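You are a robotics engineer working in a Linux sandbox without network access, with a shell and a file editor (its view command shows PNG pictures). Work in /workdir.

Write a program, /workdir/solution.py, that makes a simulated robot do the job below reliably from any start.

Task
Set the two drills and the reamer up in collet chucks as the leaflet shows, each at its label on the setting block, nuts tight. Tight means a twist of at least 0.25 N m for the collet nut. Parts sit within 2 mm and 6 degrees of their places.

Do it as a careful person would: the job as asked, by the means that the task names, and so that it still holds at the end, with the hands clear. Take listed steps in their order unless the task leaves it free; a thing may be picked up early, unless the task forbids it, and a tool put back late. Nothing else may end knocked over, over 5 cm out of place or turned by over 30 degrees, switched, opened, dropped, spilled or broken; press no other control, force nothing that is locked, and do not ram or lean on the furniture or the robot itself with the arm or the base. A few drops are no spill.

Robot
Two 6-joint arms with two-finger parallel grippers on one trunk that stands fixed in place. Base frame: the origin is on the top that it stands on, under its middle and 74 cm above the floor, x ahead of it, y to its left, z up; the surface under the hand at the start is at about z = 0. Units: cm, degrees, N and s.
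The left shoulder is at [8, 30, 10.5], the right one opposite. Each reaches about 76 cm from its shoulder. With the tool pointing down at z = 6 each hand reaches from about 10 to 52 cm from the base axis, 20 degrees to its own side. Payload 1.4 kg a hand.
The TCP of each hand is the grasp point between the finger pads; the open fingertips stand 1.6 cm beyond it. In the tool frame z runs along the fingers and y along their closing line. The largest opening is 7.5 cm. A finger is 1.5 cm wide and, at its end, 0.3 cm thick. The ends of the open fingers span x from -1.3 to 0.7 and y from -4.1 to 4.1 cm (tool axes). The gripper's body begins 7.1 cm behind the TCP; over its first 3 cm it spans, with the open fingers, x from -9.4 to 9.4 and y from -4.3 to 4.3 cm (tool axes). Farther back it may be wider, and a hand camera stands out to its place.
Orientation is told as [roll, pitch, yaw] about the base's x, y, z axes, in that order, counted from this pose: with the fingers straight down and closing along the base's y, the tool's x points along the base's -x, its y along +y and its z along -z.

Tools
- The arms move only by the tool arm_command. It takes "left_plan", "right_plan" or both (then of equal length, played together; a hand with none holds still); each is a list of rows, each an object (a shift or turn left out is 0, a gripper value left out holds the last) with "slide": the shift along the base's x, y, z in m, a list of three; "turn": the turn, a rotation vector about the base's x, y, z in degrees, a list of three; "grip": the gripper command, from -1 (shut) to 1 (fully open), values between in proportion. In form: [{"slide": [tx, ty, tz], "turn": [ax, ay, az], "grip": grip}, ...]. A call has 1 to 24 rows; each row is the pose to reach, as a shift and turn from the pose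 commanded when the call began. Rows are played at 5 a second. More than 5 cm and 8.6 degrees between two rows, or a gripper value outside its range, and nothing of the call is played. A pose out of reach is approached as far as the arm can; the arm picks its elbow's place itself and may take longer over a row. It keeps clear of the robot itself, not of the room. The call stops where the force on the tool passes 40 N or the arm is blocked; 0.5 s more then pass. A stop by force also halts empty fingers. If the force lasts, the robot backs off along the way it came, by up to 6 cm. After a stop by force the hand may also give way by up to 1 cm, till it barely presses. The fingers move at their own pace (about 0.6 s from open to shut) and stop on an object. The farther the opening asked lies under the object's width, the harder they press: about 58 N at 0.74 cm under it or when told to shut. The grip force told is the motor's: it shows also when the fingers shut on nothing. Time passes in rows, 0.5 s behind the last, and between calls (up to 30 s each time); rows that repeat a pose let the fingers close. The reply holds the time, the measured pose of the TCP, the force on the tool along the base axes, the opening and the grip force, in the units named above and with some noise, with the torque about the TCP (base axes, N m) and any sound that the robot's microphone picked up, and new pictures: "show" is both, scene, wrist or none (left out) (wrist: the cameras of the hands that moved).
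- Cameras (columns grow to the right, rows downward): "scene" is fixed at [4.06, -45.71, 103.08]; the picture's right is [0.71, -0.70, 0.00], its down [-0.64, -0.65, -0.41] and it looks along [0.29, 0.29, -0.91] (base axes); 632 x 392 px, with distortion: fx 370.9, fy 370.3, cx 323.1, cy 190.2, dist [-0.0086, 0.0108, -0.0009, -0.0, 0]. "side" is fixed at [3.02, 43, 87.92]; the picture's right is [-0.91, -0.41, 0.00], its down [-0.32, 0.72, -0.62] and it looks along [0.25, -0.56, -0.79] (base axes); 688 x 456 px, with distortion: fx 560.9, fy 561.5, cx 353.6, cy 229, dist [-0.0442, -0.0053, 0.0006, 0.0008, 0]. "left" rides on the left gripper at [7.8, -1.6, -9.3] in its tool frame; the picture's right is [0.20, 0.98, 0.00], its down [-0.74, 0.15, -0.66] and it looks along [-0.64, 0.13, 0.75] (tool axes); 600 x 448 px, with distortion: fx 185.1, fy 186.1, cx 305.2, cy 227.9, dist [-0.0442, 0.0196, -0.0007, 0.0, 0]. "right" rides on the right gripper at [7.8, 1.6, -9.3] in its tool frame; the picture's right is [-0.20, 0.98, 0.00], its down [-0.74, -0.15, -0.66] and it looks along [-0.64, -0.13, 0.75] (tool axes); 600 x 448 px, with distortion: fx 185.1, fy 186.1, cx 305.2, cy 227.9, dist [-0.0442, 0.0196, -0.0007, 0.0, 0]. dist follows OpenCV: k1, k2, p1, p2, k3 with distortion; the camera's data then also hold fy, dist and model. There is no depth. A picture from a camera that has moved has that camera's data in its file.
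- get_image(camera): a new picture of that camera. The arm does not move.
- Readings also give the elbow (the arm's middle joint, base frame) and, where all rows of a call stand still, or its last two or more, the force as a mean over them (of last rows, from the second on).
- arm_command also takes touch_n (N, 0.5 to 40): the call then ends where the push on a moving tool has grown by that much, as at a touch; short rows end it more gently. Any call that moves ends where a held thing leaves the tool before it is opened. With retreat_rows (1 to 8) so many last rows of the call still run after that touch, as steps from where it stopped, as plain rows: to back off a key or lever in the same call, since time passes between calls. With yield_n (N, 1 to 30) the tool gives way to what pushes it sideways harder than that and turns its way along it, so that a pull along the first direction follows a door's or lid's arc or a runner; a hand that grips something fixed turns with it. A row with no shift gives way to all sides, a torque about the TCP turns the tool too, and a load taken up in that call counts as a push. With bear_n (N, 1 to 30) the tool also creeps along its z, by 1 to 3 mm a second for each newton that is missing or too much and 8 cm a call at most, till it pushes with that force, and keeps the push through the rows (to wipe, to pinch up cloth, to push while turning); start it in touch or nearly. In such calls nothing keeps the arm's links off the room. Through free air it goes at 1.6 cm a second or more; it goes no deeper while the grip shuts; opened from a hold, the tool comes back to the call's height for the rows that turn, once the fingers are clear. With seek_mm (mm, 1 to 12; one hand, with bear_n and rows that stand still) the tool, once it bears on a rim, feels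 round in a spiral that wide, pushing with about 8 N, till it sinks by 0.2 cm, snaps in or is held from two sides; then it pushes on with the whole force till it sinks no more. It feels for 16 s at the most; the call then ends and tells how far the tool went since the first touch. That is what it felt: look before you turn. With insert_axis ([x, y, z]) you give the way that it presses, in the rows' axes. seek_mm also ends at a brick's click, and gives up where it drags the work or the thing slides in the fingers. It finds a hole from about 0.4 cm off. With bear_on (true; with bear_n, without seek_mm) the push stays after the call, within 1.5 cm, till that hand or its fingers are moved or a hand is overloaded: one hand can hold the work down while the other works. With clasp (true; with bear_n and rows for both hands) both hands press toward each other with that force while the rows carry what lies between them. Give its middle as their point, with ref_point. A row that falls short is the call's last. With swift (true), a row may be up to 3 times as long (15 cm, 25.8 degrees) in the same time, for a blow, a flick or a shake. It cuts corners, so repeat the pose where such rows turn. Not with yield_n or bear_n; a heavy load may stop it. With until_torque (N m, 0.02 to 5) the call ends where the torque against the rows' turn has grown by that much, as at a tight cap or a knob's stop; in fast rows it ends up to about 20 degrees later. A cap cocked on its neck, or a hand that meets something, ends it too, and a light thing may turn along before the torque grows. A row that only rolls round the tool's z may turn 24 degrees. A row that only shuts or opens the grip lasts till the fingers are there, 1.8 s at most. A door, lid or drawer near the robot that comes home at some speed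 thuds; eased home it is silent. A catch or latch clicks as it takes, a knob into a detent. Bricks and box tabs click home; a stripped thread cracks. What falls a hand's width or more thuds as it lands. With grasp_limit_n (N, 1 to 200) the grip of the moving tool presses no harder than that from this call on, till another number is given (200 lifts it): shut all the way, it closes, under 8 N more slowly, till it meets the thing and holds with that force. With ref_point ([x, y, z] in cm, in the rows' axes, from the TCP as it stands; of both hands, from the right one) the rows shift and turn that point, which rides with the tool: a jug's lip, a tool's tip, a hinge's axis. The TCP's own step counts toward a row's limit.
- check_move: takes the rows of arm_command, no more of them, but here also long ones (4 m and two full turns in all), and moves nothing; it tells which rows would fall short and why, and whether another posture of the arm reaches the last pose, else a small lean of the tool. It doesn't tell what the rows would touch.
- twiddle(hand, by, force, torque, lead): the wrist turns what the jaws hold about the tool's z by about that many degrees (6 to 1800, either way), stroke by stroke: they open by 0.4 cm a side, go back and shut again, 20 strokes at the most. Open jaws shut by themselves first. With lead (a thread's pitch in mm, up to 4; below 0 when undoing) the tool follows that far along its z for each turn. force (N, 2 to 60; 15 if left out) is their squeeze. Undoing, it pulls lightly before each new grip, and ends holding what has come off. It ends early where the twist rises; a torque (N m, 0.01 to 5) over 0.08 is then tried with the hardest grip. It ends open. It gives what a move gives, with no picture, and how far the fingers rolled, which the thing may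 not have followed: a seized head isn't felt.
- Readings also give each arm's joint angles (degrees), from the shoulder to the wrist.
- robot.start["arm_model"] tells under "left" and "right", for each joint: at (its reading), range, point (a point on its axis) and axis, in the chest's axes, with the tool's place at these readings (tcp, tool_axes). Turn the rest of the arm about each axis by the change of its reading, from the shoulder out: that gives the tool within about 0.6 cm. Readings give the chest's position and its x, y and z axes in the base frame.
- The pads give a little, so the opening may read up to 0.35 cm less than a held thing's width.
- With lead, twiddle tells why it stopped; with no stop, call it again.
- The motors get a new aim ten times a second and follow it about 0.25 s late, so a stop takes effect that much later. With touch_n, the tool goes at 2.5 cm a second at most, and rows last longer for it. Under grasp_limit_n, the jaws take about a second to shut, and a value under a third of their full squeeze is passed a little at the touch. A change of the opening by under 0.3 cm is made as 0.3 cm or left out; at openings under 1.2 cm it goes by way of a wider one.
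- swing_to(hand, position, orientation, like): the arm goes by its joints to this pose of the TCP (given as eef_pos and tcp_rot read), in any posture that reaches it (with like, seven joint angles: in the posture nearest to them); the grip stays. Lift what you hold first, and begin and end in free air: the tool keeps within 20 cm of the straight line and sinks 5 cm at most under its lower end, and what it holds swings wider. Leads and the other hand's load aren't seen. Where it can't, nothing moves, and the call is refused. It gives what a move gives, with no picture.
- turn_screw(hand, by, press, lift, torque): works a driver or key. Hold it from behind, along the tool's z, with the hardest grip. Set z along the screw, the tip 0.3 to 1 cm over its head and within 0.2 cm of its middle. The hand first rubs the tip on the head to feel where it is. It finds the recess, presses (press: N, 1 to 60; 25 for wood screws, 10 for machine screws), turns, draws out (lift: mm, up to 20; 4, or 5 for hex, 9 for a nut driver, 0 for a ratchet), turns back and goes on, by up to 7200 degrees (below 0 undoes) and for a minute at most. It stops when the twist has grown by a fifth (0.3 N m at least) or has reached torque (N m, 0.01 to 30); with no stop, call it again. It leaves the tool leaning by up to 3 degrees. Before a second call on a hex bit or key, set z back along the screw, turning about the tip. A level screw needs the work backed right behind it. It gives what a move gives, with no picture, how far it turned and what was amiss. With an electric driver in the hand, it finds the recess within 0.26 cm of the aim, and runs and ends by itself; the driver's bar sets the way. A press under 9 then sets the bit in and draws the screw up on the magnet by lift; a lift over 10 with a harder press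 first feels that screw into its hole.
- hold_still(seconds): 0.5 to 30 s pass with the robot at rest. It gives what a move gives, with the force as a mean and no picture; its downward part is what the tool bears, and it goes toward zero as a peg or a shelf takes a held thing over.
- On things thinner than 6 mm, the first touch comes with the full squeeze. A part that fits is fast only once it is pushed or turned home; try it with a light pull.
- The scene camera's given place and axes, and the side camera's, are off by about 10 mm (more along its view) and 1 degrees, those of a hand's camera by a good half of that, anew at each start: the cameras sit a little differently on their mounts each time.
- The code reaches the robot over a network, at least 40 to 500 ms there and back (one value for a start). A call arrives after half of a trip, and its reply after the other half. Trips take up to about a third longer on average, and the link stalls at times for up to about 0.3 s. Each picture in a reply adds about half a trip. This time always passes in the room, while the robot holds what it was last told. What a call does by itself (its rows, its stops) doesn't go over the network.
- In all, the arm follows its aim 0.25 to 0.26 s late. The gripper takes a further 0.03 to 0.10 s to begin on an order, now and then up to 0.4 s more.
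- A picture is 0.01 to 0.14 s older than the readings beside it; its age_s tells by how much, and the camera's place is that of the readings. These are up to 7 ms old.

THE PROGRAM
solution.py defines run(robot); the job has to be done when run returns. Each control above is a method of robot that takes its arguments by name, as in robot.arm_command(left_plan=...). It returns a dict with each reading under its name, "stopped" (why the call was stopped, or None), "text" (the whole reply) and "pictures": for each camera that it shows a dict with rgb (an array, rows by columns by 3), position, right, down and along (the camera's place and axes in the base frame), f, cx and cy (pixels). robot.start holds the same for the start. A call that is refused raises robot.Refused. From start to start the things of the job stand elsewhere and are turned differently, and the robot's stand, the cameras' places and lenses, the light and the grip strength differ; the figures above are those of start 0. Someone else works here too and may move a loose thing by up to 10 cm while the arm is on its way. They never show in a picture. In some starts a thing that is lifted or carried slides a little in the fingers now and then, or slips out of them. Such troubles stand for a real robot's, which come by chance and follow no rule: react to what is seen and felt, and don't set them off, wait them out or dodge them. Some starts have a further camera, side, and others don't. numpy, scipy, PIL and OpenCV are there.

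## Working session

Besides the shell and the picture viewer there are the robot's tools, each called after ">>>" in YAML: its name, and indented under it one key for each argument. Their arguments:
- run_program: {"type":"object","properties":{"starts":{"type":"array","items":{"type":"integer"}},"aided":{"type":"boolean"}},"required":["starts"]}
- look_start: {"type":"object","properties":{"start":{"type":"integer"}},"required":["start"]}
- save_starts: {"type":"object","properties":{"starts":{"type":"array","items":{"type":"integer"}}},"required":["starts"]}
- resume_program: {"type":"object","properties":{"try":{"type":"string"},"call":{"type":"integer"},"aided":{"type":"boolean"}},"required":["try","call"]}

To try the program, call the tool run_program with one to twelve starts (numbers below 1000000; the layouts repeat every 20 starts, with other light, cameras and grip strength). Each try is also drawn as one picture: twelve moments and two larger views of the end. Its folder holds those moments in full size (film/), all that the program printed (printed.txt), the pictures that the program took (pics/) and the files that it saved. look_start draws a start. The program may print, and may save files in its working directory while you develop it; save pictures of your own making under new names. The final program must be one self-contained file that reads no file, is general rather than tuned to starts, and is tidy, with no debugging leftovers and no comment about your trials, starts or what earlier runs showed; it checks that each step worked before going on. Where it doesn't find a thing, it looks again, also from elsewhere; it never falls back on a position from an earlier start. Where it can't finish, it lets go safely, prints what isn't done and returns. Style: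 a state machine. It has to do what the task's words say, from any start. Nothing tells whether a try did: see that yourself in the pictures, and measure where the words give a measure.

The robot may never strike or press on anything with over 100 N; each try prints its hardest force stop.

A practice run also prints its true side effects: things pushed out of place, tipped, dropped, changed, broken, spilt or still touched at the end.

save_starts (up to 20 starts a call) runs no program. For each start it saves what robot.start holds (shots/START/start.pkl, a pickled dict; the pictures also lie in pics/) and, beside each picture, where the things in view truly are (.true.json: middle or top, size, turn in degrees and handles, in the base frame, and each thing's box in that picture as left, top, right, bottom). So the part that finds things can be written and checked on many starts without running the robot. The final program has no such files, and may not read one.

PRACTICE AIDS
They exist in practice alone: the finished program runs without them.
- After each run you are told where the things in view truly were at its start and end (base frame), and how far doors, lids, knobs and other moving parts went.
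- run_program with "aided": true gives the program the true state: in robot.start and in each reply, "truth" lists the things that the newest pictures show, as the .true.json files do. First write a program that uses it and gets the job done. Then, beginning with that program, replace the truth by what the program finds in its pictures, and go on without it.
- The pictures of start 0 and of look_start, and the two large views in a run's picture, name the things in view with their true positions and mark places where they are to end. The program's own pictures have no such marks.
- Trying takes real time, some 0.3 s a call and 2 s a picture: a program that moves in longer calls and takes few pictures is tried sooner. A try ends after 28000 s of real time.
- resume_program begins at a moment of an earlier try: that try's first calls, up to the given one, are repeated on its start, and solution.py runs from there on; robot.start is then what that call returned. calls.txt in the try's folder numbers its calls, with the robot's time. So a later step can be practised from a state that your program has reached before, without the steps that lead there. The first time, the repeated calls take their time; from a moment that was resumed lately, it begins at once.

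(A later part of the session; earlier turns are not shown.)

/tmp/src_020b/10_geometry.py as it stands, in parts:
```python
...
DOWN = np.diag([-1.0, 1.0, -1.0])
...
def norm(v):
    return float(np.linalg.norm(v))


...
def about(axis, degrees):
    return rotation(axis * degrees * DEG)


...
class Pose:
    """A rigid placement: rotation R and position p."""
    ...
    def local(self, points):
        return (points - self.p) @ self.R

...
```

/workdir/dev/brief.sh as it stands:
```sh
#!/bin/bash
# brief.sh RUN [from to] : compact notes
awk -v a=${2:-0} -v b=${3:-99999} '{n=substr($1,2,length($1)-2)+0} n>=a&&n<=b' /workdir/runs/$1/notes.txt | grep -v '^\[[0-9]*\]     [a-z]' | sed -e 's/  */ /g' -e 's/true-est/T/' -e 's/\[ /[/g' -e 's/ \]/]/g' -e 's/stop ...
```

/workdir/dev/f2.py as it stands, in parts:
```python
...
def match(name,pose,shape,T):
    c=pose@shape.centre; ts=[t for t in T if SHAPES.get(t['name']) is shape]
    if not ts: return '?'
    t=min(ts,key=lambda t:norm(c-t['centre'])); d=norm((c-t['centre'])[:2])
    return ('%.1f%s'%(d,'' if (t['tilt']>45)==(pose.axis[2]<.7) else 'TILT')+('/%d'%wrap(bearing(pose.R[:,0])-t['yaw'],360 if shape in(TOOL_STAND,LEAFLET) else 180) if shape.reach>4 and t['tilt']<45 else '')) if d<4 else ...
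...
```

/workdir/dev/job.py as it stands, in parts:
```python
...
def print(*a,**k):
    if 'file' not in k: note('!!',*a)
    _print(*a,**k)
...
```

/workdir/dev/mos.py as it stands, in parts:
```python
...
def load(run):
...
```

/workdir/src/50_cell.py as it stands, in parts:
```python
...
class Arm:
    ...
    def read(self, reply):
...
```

View /workdir/v/o.png

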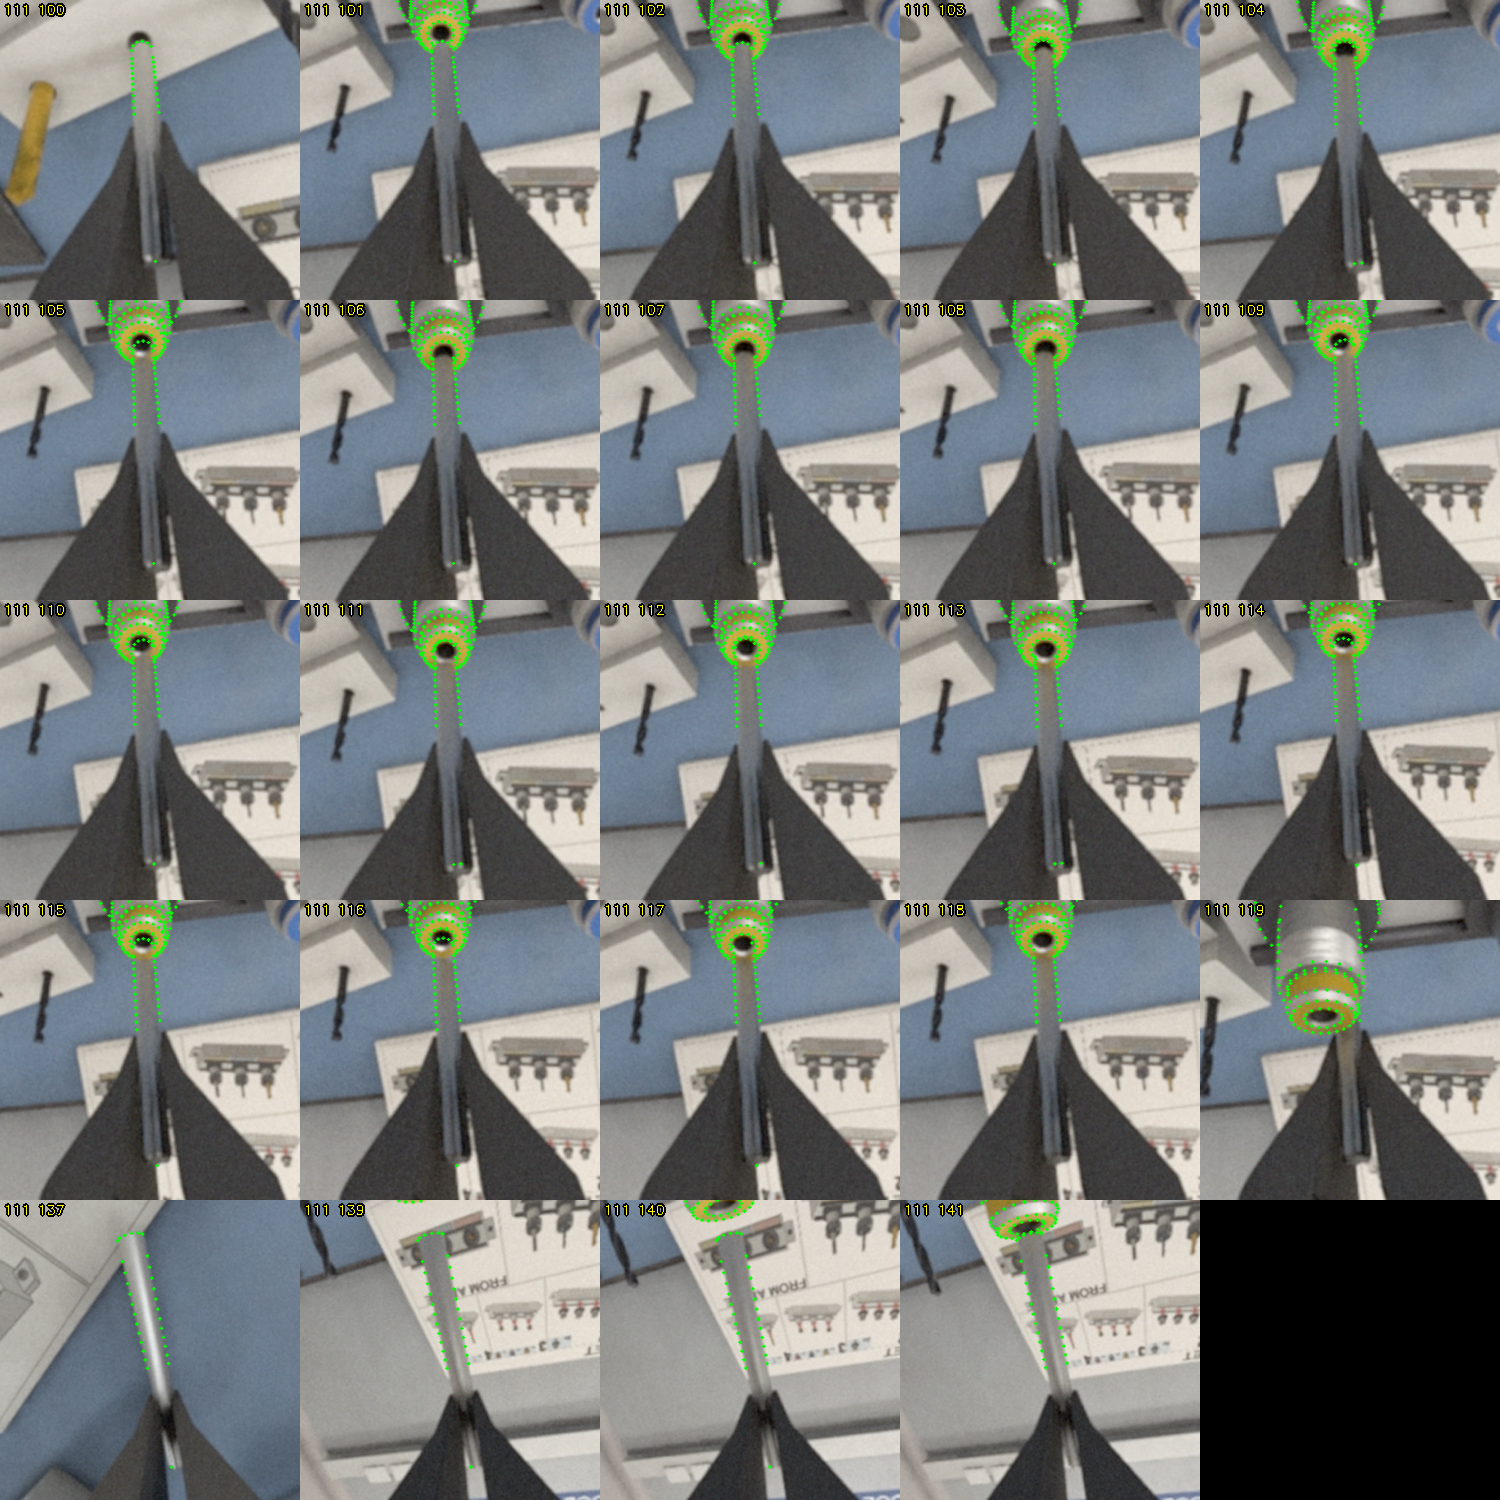

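```bash
cd /workdir && for r in 112 123; do W=130 dev/brief.sh 021_start$r | awk '/plan.*reamer/{f=1} f' | grep -v 'stopped\|resembl' | head -36; done; W=130 dev/brief.sh 021_start111 183 186; grep -h 'load.*True' runs/02[01]*/notes.txt | sed 's/.*load \[ *//; s/\].*//' | awk '{printf "%s ",$1}' | tr ' ' '\n' | sort -n | awk '{a[NR]=$1} END{print NR, a[int(NR/2)], a[int(NR*.9)], a[NR-12],a[NR-11],a[NR-10],a[NR-9],a[NR-8],a[NR-7],a[NR-6],a[NR-5],a[NR-4],a[NR-3],a[NR-2],a[NR-1],a[NR]}'
```

```text
[184] plan right reamer [41.32 -39.42 5.55] yaw 0.1 tilt 0.1 T [-0.12 0.12 0.15] yaw -52.0 tilt 0 -> 2 pitch 15 tilt 15
[184] == APPROACH t=752
[185] track reamer [41.39 -39.52 5.56] yaw 0.1 tilt 1.4 T [-0.19 0.22 0.14] yaw -52.0 tilt 0 sup 0.61 len 100 off 0.7
[185] == GRASP t=756
[186] track reamer [41.42 -39.52 5.56] yaw 0.1 tilt 1.6 T [-0.22 0.22 0.14] yaw -52.0 tilt 0 sup 0.56 len 120 off 1.5
[187] play p [41.25 -39.67 7.16] w 3.0 F [0.02 0.35 0.33] T [-0.06 0.02 -0.01]
[188] grip p [41.28 -39.64 7.05] w 0.86 F [1.39 0.07 0.22] T [-0.01 -0.04 -0.01]
[189] track reamer [40.86 -39.36 9.28] yaw 0.1 tilt 2.3 T [0.14 -0.04 0.22] yaw -52.0 tilt 1 sup 0.77 len 98 off 3.0
[189] == CARRY t=764
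[190] track reamer [31.3 -26.65 17.75] yaw 40.1 tilt 0.1 T [-0. 0.15 0.35] yaw -12.0 tilt 2 NOFIT
[190] track reamer [31.38 -26.71 14.67] yaw 40.1 tilt 0.2 T [-0.08 0.21 3.43] yaw -12.0 tilt 2 sup 0.50 len 128 off 3.1
[190] == INSERT t=768
[191] track reamer [31.37 -26.68 16.91] yaw 40.0 tilt 0.3 T [-0.07 0.18 3.39] yaw -12.0 tilt 2 NOFIT
[191] track reamer [31.37 -26.68 16.91] yaw 40.0 tilt 0.3 T [-0.07 0.18 3.39] yaw -12.0 tilt 2 NOFIT
[191] track reamer [31.12 -26.68 16.85] yaw 40.1 tilt 4.2 T [0.18 0.18 3.45] yaw -12.0 tilt 2 sup 0.33 len 136 off 1.6
[192] track reamer [31.18 -26.58 16.41] yaw 40.6 tilt 0.6 T [-0.08 0.18 3.49] yaw -11.0 tilt 6 NOFIT
[192] track reamer [31.18 -26.58 16.41] yaw 40.6 tilt 0.6 T [-0.08 0.18 3.49] yaw -11.0 tilt 6 NOFIT
[192] track reamer [31.31 -26.54 16.21] yaw 40.6 tilt 0.9 T [-0.21 0.14 3.69] yaw -11.0 tilt 6 sup 0.36 len 121 off 1.3
[193] track reamer [31.27 -26.64 16.36] yaw 40.5 tilt 0.2 T [-0.17 0.14 3.64] yaw -11.0 tilt 7 NOFIT
[193] track reamer [31.27 -26.64 16.36] yaw 40.5 tilt 0.2 T [-0.17 0.14 3.64] yaw -11.0 tilt 7 NOFIT
[193] track reamer [31.24 -26.63 16.27] yaw 40.5 tilt 2.3 T [-0.14 0.13 3.73] yaw -11.0 tilt 7 sup 0.38 len 140 off 1.5
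[194] track reamer [31.26 -26.72 16.39] yaw 40.5 tilt 0.2 T [-0.36 0.12 3.81] yaw -12.0 tilt 9 NOFIT
[194] track reamer [31.26 -26.72 16.39] yaw 40.5 tilt 0.2 T [-0.36 0.12 3.81] yaw -12.0 tilt 9 NOFIT
[194] track reamer [31.31 -26.72 16.35] yaw 40.5 tilt 0.3 T [-0.41 0.12 3.85] yaw -12.0 tilt 9 sup 0.39 len 140 off 0.4
[194] load [0.11 4.76 0.34] F [0.81 0.07 0.6] w 0.86
[195] play p [30.95 -26.44 17.39] w 0.86 F [-1.9 -0.2 -0.7] T [0. -0.04 0.01]
[195] load [0.12 0.72 0.3] False F [-1.9 -0.2 -0.7] w 0.86
[196] play p [30.93 -26.55 17.37] w 0.86 F [-0.6 -0.5 0.4] T [-0.01 0.01 0.02]
[196] load [0.11 0.7 0.38] False F [-0.6 -0.5 0.4] w 0.86
[196] == RELEASE t=780
[197] grip p [31.14 -26.45 17.36] w 2.98 F [-1.14 -0.03 -0.63] T [0.02 0.01 0.01]
[198] track reamer [31.28 -26.61 11.59] yaw -89.4 tilt 0.2 T [-14.38 6.11 -11.09] yaw 124.0 tilt 90 NOFIT
[198] !! release: the reamer does not sit in its place
[198] == RECOVER t=783
[202] hints [array([20. , -19.4, 1.]), array([14.6, -23. , 1.])]
[202] == SEARCH t=790
[87] plan right reamer [42.55 -58.65 5.54] yaw 0.1 tilt 0.1 T [-0.05 0.35 0.16] yaw -106.0 tilt 0 -> 2 pitch 15 tilt 15
[87] == APPROACH t=262
[88] track reamer [42.67 -58.75 5.54] yaw 0.1 tilt 1.7 T [-0.17 0.45 0.16] yaw -106.0 tilt 0 sup 0.62 len 109 off 0.9
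[88] == GRASP t=267
[89] track reamer [42.68 -58.77 5.54] yaw 0.1 tilt 1.8 T [-0.18 0.47 0.16] yaw -106.0 tilt 0 sup 0.64 len 131 off 1.0
[90] play p [42.74 -58.69 7.21] w 3.0 F [-0.18 -0.02 0.4] T [0.01 0.02 0.01]
[91] grip p [42.78 -58.66 7.18] w 0.86 F [-1.72 0.73 0.09] T [-0.03 -0.01 0.02]
[92] track reamer [42.33 -58.44 9.4] yaw 0.1 tilt 3.7 T [0.27 0.04 0.2] yaw -106.0 tilt 0 sup 0.67 len 116 off 3.8
[92] == CARRY t=275
[93] track reamer [30.9 -36.71 17.65] yaw 11.7 tilt 0.3 T [0.3 0.01 0.25] yaw -94.0 tilt 4 sup 0.68 len 114 off 0.7
[93] == INSERT t=278
[97] load [0.06 4.77 0.1] F [0.9 -0.18 -0.51] w 0.86
[98] play p [31.49 -36.87 17.63] w 0.86 F [-2.2 0.1 -0.2] T [-0.06 0.03 -0.04]
[98] load [0.17 4.23 0.08] False F [-2.2 0.1 -0.2] w 0.86
[99] play p [31.59 -36.92 17.65] w 0.86 F [-2.1 0.3 0.7] T [0. 0.02 0.02]
[99] load [0.05 4.25 0.2] False F [-2.1 0.3 0.7] w 0.86
[99] !rim reamer [31.13 -36.77 16.11] yaw 10.8 tilt 0.1 T [0.17 0.07 0.09] yaw -95.0 tilt 4
[100] play p [31.63 -36.88 17.61] w 0.86 F [-1.2 0.37 6.8] T [-0.02 0.13 0.01]
[100] load [0.14 4.42 0.77] False F [-1.2 0.37 6.8] w 0.86
[100] !seek 4 False
[103] load [0.05 4.78 0.32] F [1.28 0.07 0.4] w 0.86
[104] play p [31.46 -36.91 17.62] w 0.86 F [-1. 0.5 -0.4] T [-0.04 0.04 -0.01]
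[104] load [0.07 4.41 0.49] False F [-1. 0.5 -0.4] w 0.86
[105] play p [31.49 -36.83 17.65] w 0.86 F [-1.8 -0.3 0.1] T [-0.01 0. -0.03]
[105] load [0.07 4.41 0.12] False F [-1.8 -0.3 0.1] w 0.86
[105] !rim reamer [31.13 -36.8 16.08] yaw 10.4 tilt 0.7 T [0.07 0.1 0.12] yaw -96.0 tilt 5
[107] load [0.09 4.98 0.31] F [0.63 -0.09 -0.02] w 0.86
[108] play p [31.46 -36.91 17.67] w 0.86 F [-1.4 0.4 -0.5] T [-0.03 -0.01 -0.02]
[108] load [0.06 4.43 0.32] False F [-1.4 0.4 -0.5] w 0.86
[109] play p [31.42 -36.87 17.66] w 0.86 F [-0.4 0.5 0.3] T [0. 0.04 -0.01]
[109] load [0.07 4.41 0.15] False F [-0.4 0.5 0.3] w 0.86
[109] !rim reamer [31.09 -36.81 16.07] yaw 10.1 tilt 0.6 T [0.01 0.11 0.03] yaw -96.0 tilt 4
[110] play p [30.83 -36.3 16.48] w 0.86 F [-0.63 0.16 6.36] T [0.01 0.07 -0.01]
[110] load [0.56 3.26 2.] False F [-0.63 0.16 6.36] w 0.86
[110] !seek 5.5 False
[110] !! insert: the reamer does not go in
[183] play p [29.84 -26.61 14.74] w 0.88 F [6.3 1.2 2.1] T [0.05 -0.3 0.01]
[183] load [1.38 0.57 2.93] False F [6.3 1.2 2.1] w 0.88
[184] play p [29.35 -26.69 14.34] w 0.88 F [5.3 0.3 2.3] T [0.05 -0.31 0.05]
[184] load [0.75 0.18 1.67] True F [5.3 0.3 2.3] w 0.88
[184] == RELEASE t=541
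[185] grip p [27.18 -27.29 12.27] w 2.99 F [1.01 0.18 1.1] T [0.03 -0.03 -0.03]
[186] track reamer [30.1 -26.28 12.13] yaw -91.2 tilt 3.6 T [11.6 -1.22 -11.63] yaw -81.0 tilt 90 sup 0.48 len 91 off 3.5
[186] == CHOOSE t=545
[186] plan right twist drill [38.05 -36.31 5.51] yaw 0.3 tilt 0.2 T [0.85 0.31 0.19] yaw -75.0 tilt 0 -> 1 pitch 15 tilt 15
[186] == APPROACH t=545
166 0.15 0.35 0.38 0.39 0.39 0.4 0.41 0.48 0.49 0.5 0.52 0.52 0.75 0.86 2.44
```

```bash
cd /workdir && cat dev/loads.py; cat > dev/slides.py <<'EOF'
# true motion of held parts in the (read) hand frame, between pictures
exec(open('/workdir/dev/lib.py').read())
import re,glob,pickle
rows=[]
for d in sorted(glob.glob('/workdir/runs/0[12][901]_*')):
    if not os.path.exists(d+'/notes.txt') or d[-12:-9]<'019': continue
    L=pickle.load(open(d+'/log.pkl','rb')); N=open(d+'/notes.txt').read().split('\n')
    plan=None
    for i,ln in enumerate(N):
        m=re.match(r'\[(\d+)\]\s+plan (\w+) ([a-z ]+) \[.*pitch (-?\d+)',ln)
        if m: plan=m
        m=re.match(r'\[(\d+)\] == CARRY',ln)
        if m and plan:
            a,name=plan[2],plan[3]; name='collet '+name if name in('chuck','nut') else name
            c=int(m[1]); end=next((int(x[1]) for l in N[i+1:] if (x:=re.match(r'\[(\d+)\].*(== RECOVER|play p|== RELEASE)',l))),c)
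            seq=[]
            for j in range(c,end):
                o=L[j][2]
                if not o.get('truth') or a+'_eef_pos' not in o or not o.get('pictures'): continue
                r,p,y=o[a+'_tcp_rot']; H=Pose(o[a+'_eef_pos'],about(Z,y)@about(Y,p)@about(X,r)@DOWN)
                ts=[H.local(np.array(t['centre'])) for t in o['truth'] if t['name']==name]
                if ts: seq.append(min(ts,key=norm))
            if len(seq)>1 and norm(seq[-1])<6: rows.append((d[-12:],c,name,plan[4],seq[-1]-seq[0]))
            plan=None
print(len(rows))
for r in rows:
    if norm(r[4])>0.55: print(*r)
EOF
python3 dev/slides.py
```

```text
import sys,re,glob
# per transfer: tracks after lift / carry, and misfit after lowering
for run in sorted(glob.glob('/workdir/runs/%s*'%sys.argv[1])):
    st=None; row=''
    for l in open(run+'/notes.txt'):
        m=re.match(r'\[(\d+)\] == (\w+)',l)
        if m:
            if m[2]=='CARRY' and st=='GRASP': row='%s [%s] %s'%(run[-3:],m[1],last)
            if m[2]=='INSERT': row+=' | '+last
            if st=='INSERT' and re.search(sys.argv[2],row): print(re.sub(' +',' ',row+' | '+load+' '+m[2][:3]))
            if st=='INSERT': row=row[:3]+' again'
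            st=m[2]; load=''
        m=re.search(r'track (.*?) \[.*tilt (\S+) true-est (\[.*\]) yaw \S+ tilt (\S+) sup (\S+) len \d+ off (\S+)',l)
        if m: last='%s %s/%s %s s%s o%s'%(m[1][:9] if st=='GRASP' else '',m[2],m[4],m[3],m[5][1:],m[6])
        m=re.search(r'load (\[.*?\]) (True|False)',l)
        if m: load+=m[2][0]
        if '!seek' in l: load+='s'
263
019_start101 16 collet chuck 25 [ 0.1  -0.75 -0.29]
019_start101 28 collet chuck 35 [ 0.04 -0.91  0.67]
019_start101 41 collet chuck 25 [ 0.47 -0.79  0.28]
019_start101 67 small collet 15 [-0.16  0.82 -0.32]
019_start101 78 large collet 15 [-0.27  0.64  0.05]
019_start101 140 collet nut 25 [ 0.23 -0.55 -0.42]
019_start101 184 collet nut 25 [ 0.06 -0.26 -0.55]
019_start101 228 collet nut 25 [ 0.06 -0.09 -0.64]
019_start104 41 collet chuck 25 [-0.2   0.54  0.37]
019_start104 65 small collet 15 [ 0.   -0.81 -0.32]
019_start104 76 large collet 15 [-0.02 -0.79 -0.24]
019_start104 118 twist drill 15 [ 0.42 -0.4  -0.19]
019_start104 129 spot drill 15 [ 0.35 -0.44 -0.23]
019_start104 140 collet nut 15 [-0.68  0.16 -0.12]
019_start104 185 collet nut 25 [-0.82 -0.05 -0.28]
019_start104 227 collet nut 25 [-0.37  0.32 -0.35]
019_start105 18 collet chuck -75 [-0.89 -0.94 -0.31]
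019_start105 59 collet chuck 45 [-0.44 -0.67  0.7 ]
019_start105 136 collet chuck 15 [-0.33 -0.36  0.49]
019_start105 201 medium collet -35 [ 0.28  0.41 -0.41]
019_start105 212 small collet 15 [ 0.35  0.78 -0.38]
019_start105 223 large collet 15 [-0.26  0.67  0.04]
019_start105 256 spot drill 15 [ 0.08  0.84 -0.09]
019_start105 267 collet nut 25 [ 0.48 -0.61 -0.44]
019_start105 314 collet nut 25 [ 0.43 -0.37 -0.45]
019_start105 359 collet nut 25 [ 0.2  -0.27 -0.68]
019_start106 171 collet nut 25 [-0.19  0.42 -0.47]
019_start108 101 collet chuck 15 [ 0.05  0.56 -0.14]
019_start108 114 collet chuck 35 [ 0.9  -0.04  0.14]
019_start108 169 small collet 15 [ 0.13 -0.66 -0.15]
019_start108 180 large collet 15 [ 0.49 -0.48 -0.01]
019_start108 214 spot drill 15 [ 0.49 -0.48 -0.08]
019_start108 226 collet nut 15 [-0.79  0.32 -0.04]
019_start108 310 collet nut 35 [-0.77  0.06 -0.02]
020_start100 36 collet chuck 75 [1.81 0.99 0.75]
020_start100 64 collet chuck 60 [ 0.46  0.62 -0.96]
020_start100 94 collet chuck -50 [-0.47 -0.32 -0.82]
020_start103 102 collet chuck 35 [-0.87  0.21 -0.01]
020_start103 114 collet chuck -90 [0.07 0.72 0.01]
020_start103 126 collet chuck 53 [ 0.14  1.87 -0.53]
020_start103 139 medium collet 8 [-0.61  0.01  0.01]
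020_start103 150 small collet 15 [-1.28 -1.41 -0.07]
020_start103 161 large collet 15 [-0.83 -1.72 -0.05]
020_start103 174 reamer 15 [-0.24 -0.64 -0.21]
020_start103 186 twist drill 15 [-0.42 -0.92 -0.24]
020_start103 197 spot drill 25 [-0.71 -1.63 -0.26]
020_start103 208 collet nut 15 [-0.94  1.57 -0.05]
020_start103 250 collet nut 15 [-0.11  1.42  0.02]
020_start103 295 collet nut 35 [-1.44 -1.27  0.99]
020_start107 54 collet chuck 60 [ 0.21 -0.38 -0.49]
020_start107 80 collet chuck 35 [ 0.13 -0.02  0.61]
020_start107 116 large collet 15 [-0.07 -0.54 -0.24]
020_start107 160 collet nut 15 [-0.45  0.53 -0.21]
020_start107 241 collet nut 15 [-0.31  0.45 -0.43]
020_start113 56 collet chuck 53 [0.96 0.   0.67]
020_start113 76 medium collet 15 [-0.46 -0.69 -0.11]
020_start113 87 small collet 15 [-0.3  -0.98 -0.11]
020_start113 99 large collet 15 [-0.05 -0.87  0.11]
020_start113 132 spot drill 15 [-0.19 -0.74 -0.05]
020_start113 143 collet nut 15 [-0.58  0.75 -0.58]
020_start113 193 collet nut 25 [-1.04  0.43 -0.8 ]
020_start113 239 collet nut 35 [-0.86  0.33 -0.43]
020_start115 25 collet chuck 15 [-1.16 -0.    0.18]
020_start115 39 collet chuck 35 [-0.76 -0.45  0.84]
020_start115 59 collet chuck 53 [-0.18 -1.04 -0.35]
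020_start115 86 small collet 15 [ 0.06 -1.05 -0.1 ]
020_start115 107 large collet 15 [ 0.   -1.1  -0.05]
020_start115 119 reamer 15 [ 0.06 -0.58 -0.05]
020_start115 130 twist drill 15 [ 0.22 -0.55  0.03]
020_start115 141 spot drill 15 [ 0.42 -0.91 -0.14]
020_start115 153 collet nut 15 [-1.08  0.4  -0.06]
020_start115 196 collet nut 15 [-0.75  0.06 -0.02]
020_start115 241 collet nut 25 [-0.67  0.31 -0.22]
020_start117 32 collet chuck 35 [ 0.01 -0.34  0.47]
020_start117 45 collet chuck 25 [ 0.02 -0.52  0.19]
020_start117 119 small collet 15 [-0.32 -0.11 -0.49]
020_start117 181 collet nut 25 [-0.37  0.33 -0.46]
020_start117 271 collet nut 25 [-0.13 -0.47  0.49]
020_start122 180 collet nut 25 [-0.39  0.01 -0.59]
021_start105 43 collet chuck -75 [-0.76 -0.21 -0.27]
021_start105 71 collet chuck 45 [-0.33  0.02  1.2 ]
021_start105 85 collet chuck -90 [-0.7  -0.28 -0.34]
021_start105 96 collet chuck 53 [ 0.16  0.48 -0.54]
021_start105 121 medium collet -35 [ 0.24  0.38 -0.42]
021_start105 132 small collet 15 [ 0.33  0.7  -0.36]
021_start105 144 large collet 15 [-0.22  0.72  0.05]
021_start105 177 spot drill 15 [ 0.06  0.81 -0.1 ]
021_start105 220 collet nut 25 [ 0.4  -0.7  -0.55]
021_start105 262 collet nut 25 [ 0.3  -0.45 -0.67]
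021_start105 310 collet nut -142 [-1.66  0.61  0.09]
021_start105 320 collet nut 75 [-1.32 -0.89 -0.5 ]
021_start109 19 collet chuck 25 [ 1.08 -0.4  -0.81]
021_start109 44 collet chuck 25 [ 0.44 -0.44  0.47]
021_start109 57 medium collet 15 [-0.22  0.51 -0.13]
021_start109 68 small collet 15 [-0.55  1.04 -0.15]
021_start109 79 large collet 15 [-0.38  1.59 -0.22]
021_start109 90 reamer 25 [-0.18  0.52 -0.1 ]
021_start109 101 twist drill 25 [-0.31  0.74 -0.05]
021_start109 114 spot drill 25 [-0.56  1.3  -0.02]
021_start109 125 collet nut 25 [ 1.13 -1.09 -0.81]
021_start109 171 collet nut 15 [ 0.77 -0.34 -0.16]
021_start110 29 collet chuck 35 [0.5  0.13 0.41]
021_start110 105 collet chuck 53 [-0.99  0.36  0.6 ]
021_start110 187 collet nut 25 [-0.01  0.04 -0.57]
021_start110 282 collet nut 35 [-0.57  0.55 -1.04]
021_start111 16 collet chuck 15 [-0.69  0.1  -0.26]
021_start111 54 medium collet 15 [-0.67 -0.24  0.1 ]
021_start111 78 small collet 15 [-0.55 -0.98  0.13]
021_start111 89 large collet 15 [-0.62 -1.13  0.09]
021_start111 166 reamer -90 [-0.18  1.03 -0.  ]
021_start111 177 reamer 53 [ 0.08  0.95 -0.41]
021_start111 202 spot drill 15 [-0.23 -0.72  0.08]
021_start111 213 collet nut 15 [-0.83  0.91 -0.38]
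021_start111 260 collet nut 25 [-0.5   0.45 -0.47]
021_start111 305 collet nut 25 [ 0.33  0.45 -0.14]
021_start112 81 collet chuck 35 [-0.43 -0.64  0.65]
021_start112 93 collet chuck 25 [-0.43 -1.42  0.26]
021_start112 106 medium collet 15 [-0.85 -0.71  0.21]
021_start112 167 small collet 15 [-0.29 -1.53 -0.1 ]
021_start112 178 large collet 15 [ 0.36 -1.44  0.07]
021_start112 223 reamer 60 [ 0.15 -0.57 -0.38]
021_start112 248 spot drill 15 [ 0.29 -0.78  0.02]
021_start112 259 collet nut 15 [-1.1   1.25 -0.56]
021_start112 306 collet nut 25 [-0.68  0.58 -0.03]
021_start112 354 collet nut 35 [-1.12  0.87 -0.32]
021_start120 26 collet chuck 35 [0.87 0.55 0.63]
021_start120 50 collet chuck 53 [-0.15  0.42 -0.85]
021_start120 75 collet chuck 105 [-0.01 -0.62 -0.  ]
021_start120 84 collet chuck 53 [1.16 0.47 0.51]
021_start120 101 medium collet 8 [ 0.63  0.54 -0.22]
021_start120 121 small collet 15 [ 0.19  1.07 -0.29]
021_start120 132 large collet 15 [ 0.01  1.23 -0.14]
021_start120 143 reamer 25 [-0.11  0.56 -0.22]
021_start120 154 twist drill 25 [-0.29  0.52  0.  ]
021_start120 165 spot drill 25 [-0.25  1.1  -0.  ]
021_start120 178 collet nut 25 [ 0.63 -0.6  -0.64]
021_start120 221 collet nut 25 [ 0.61 -0.2  -0.38]
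021_start123 20 collet chuck 75 [ 0.18 -1.2   0.24]
021_start123 47 collet chuck 35 [-0.94  0.27  0.05]
021_start123 59 medium collet 8 [-0.59  0.29 -0.01]
021_start123 70 small collet 15 [-1.33 -1.43 -0.14]
021_start123 81 large collet 15 [-0.87 -1.67 -0.14]
021_start123 92 reamer 15 [-0.29 -0.73 -0.26]
021_start123 140 twist drill 15 [-0.38 -1.02 -0.17]
021_start123 151 spot drill 25 [-0.72 -1.7  -0.2 ]
021_start123 162 collet nut 15 [-0.82  1.58 -0.05]
021_start123 203 collet nut 15 [-0.17  1.45  0.08]
021_start123 256 collet nut 35 [-1.38 -1.31  0.85]
021_start133 53 collet chuck 53 [1.16 0.03 0.64]
021_start133 68 medium collet 15 [-0.47 -0.7  -0.13]
021_start133 79 small collet 15 [-0.24 -0.93 -0.14]
021_start133 91 large collet 15 [-0.01 -0.74  0.04]
021_start133 102 reamer 15 [-0.09 -0.6  -0.07]
021_start133 113 twist drill 15 [-0.02 -0.55  0.07]
021_start133 134 spot drill 15 [-0.15 -0.79 -0.  ]
021_start133 145 collet nut 15 [-0.61  0.8  -0.65]
021_start133 191 collet nut 25 [-1.04  0.4  -0.82]
021_start133 235 collet nut 25 [-0.85  0.51 -0.55]
```

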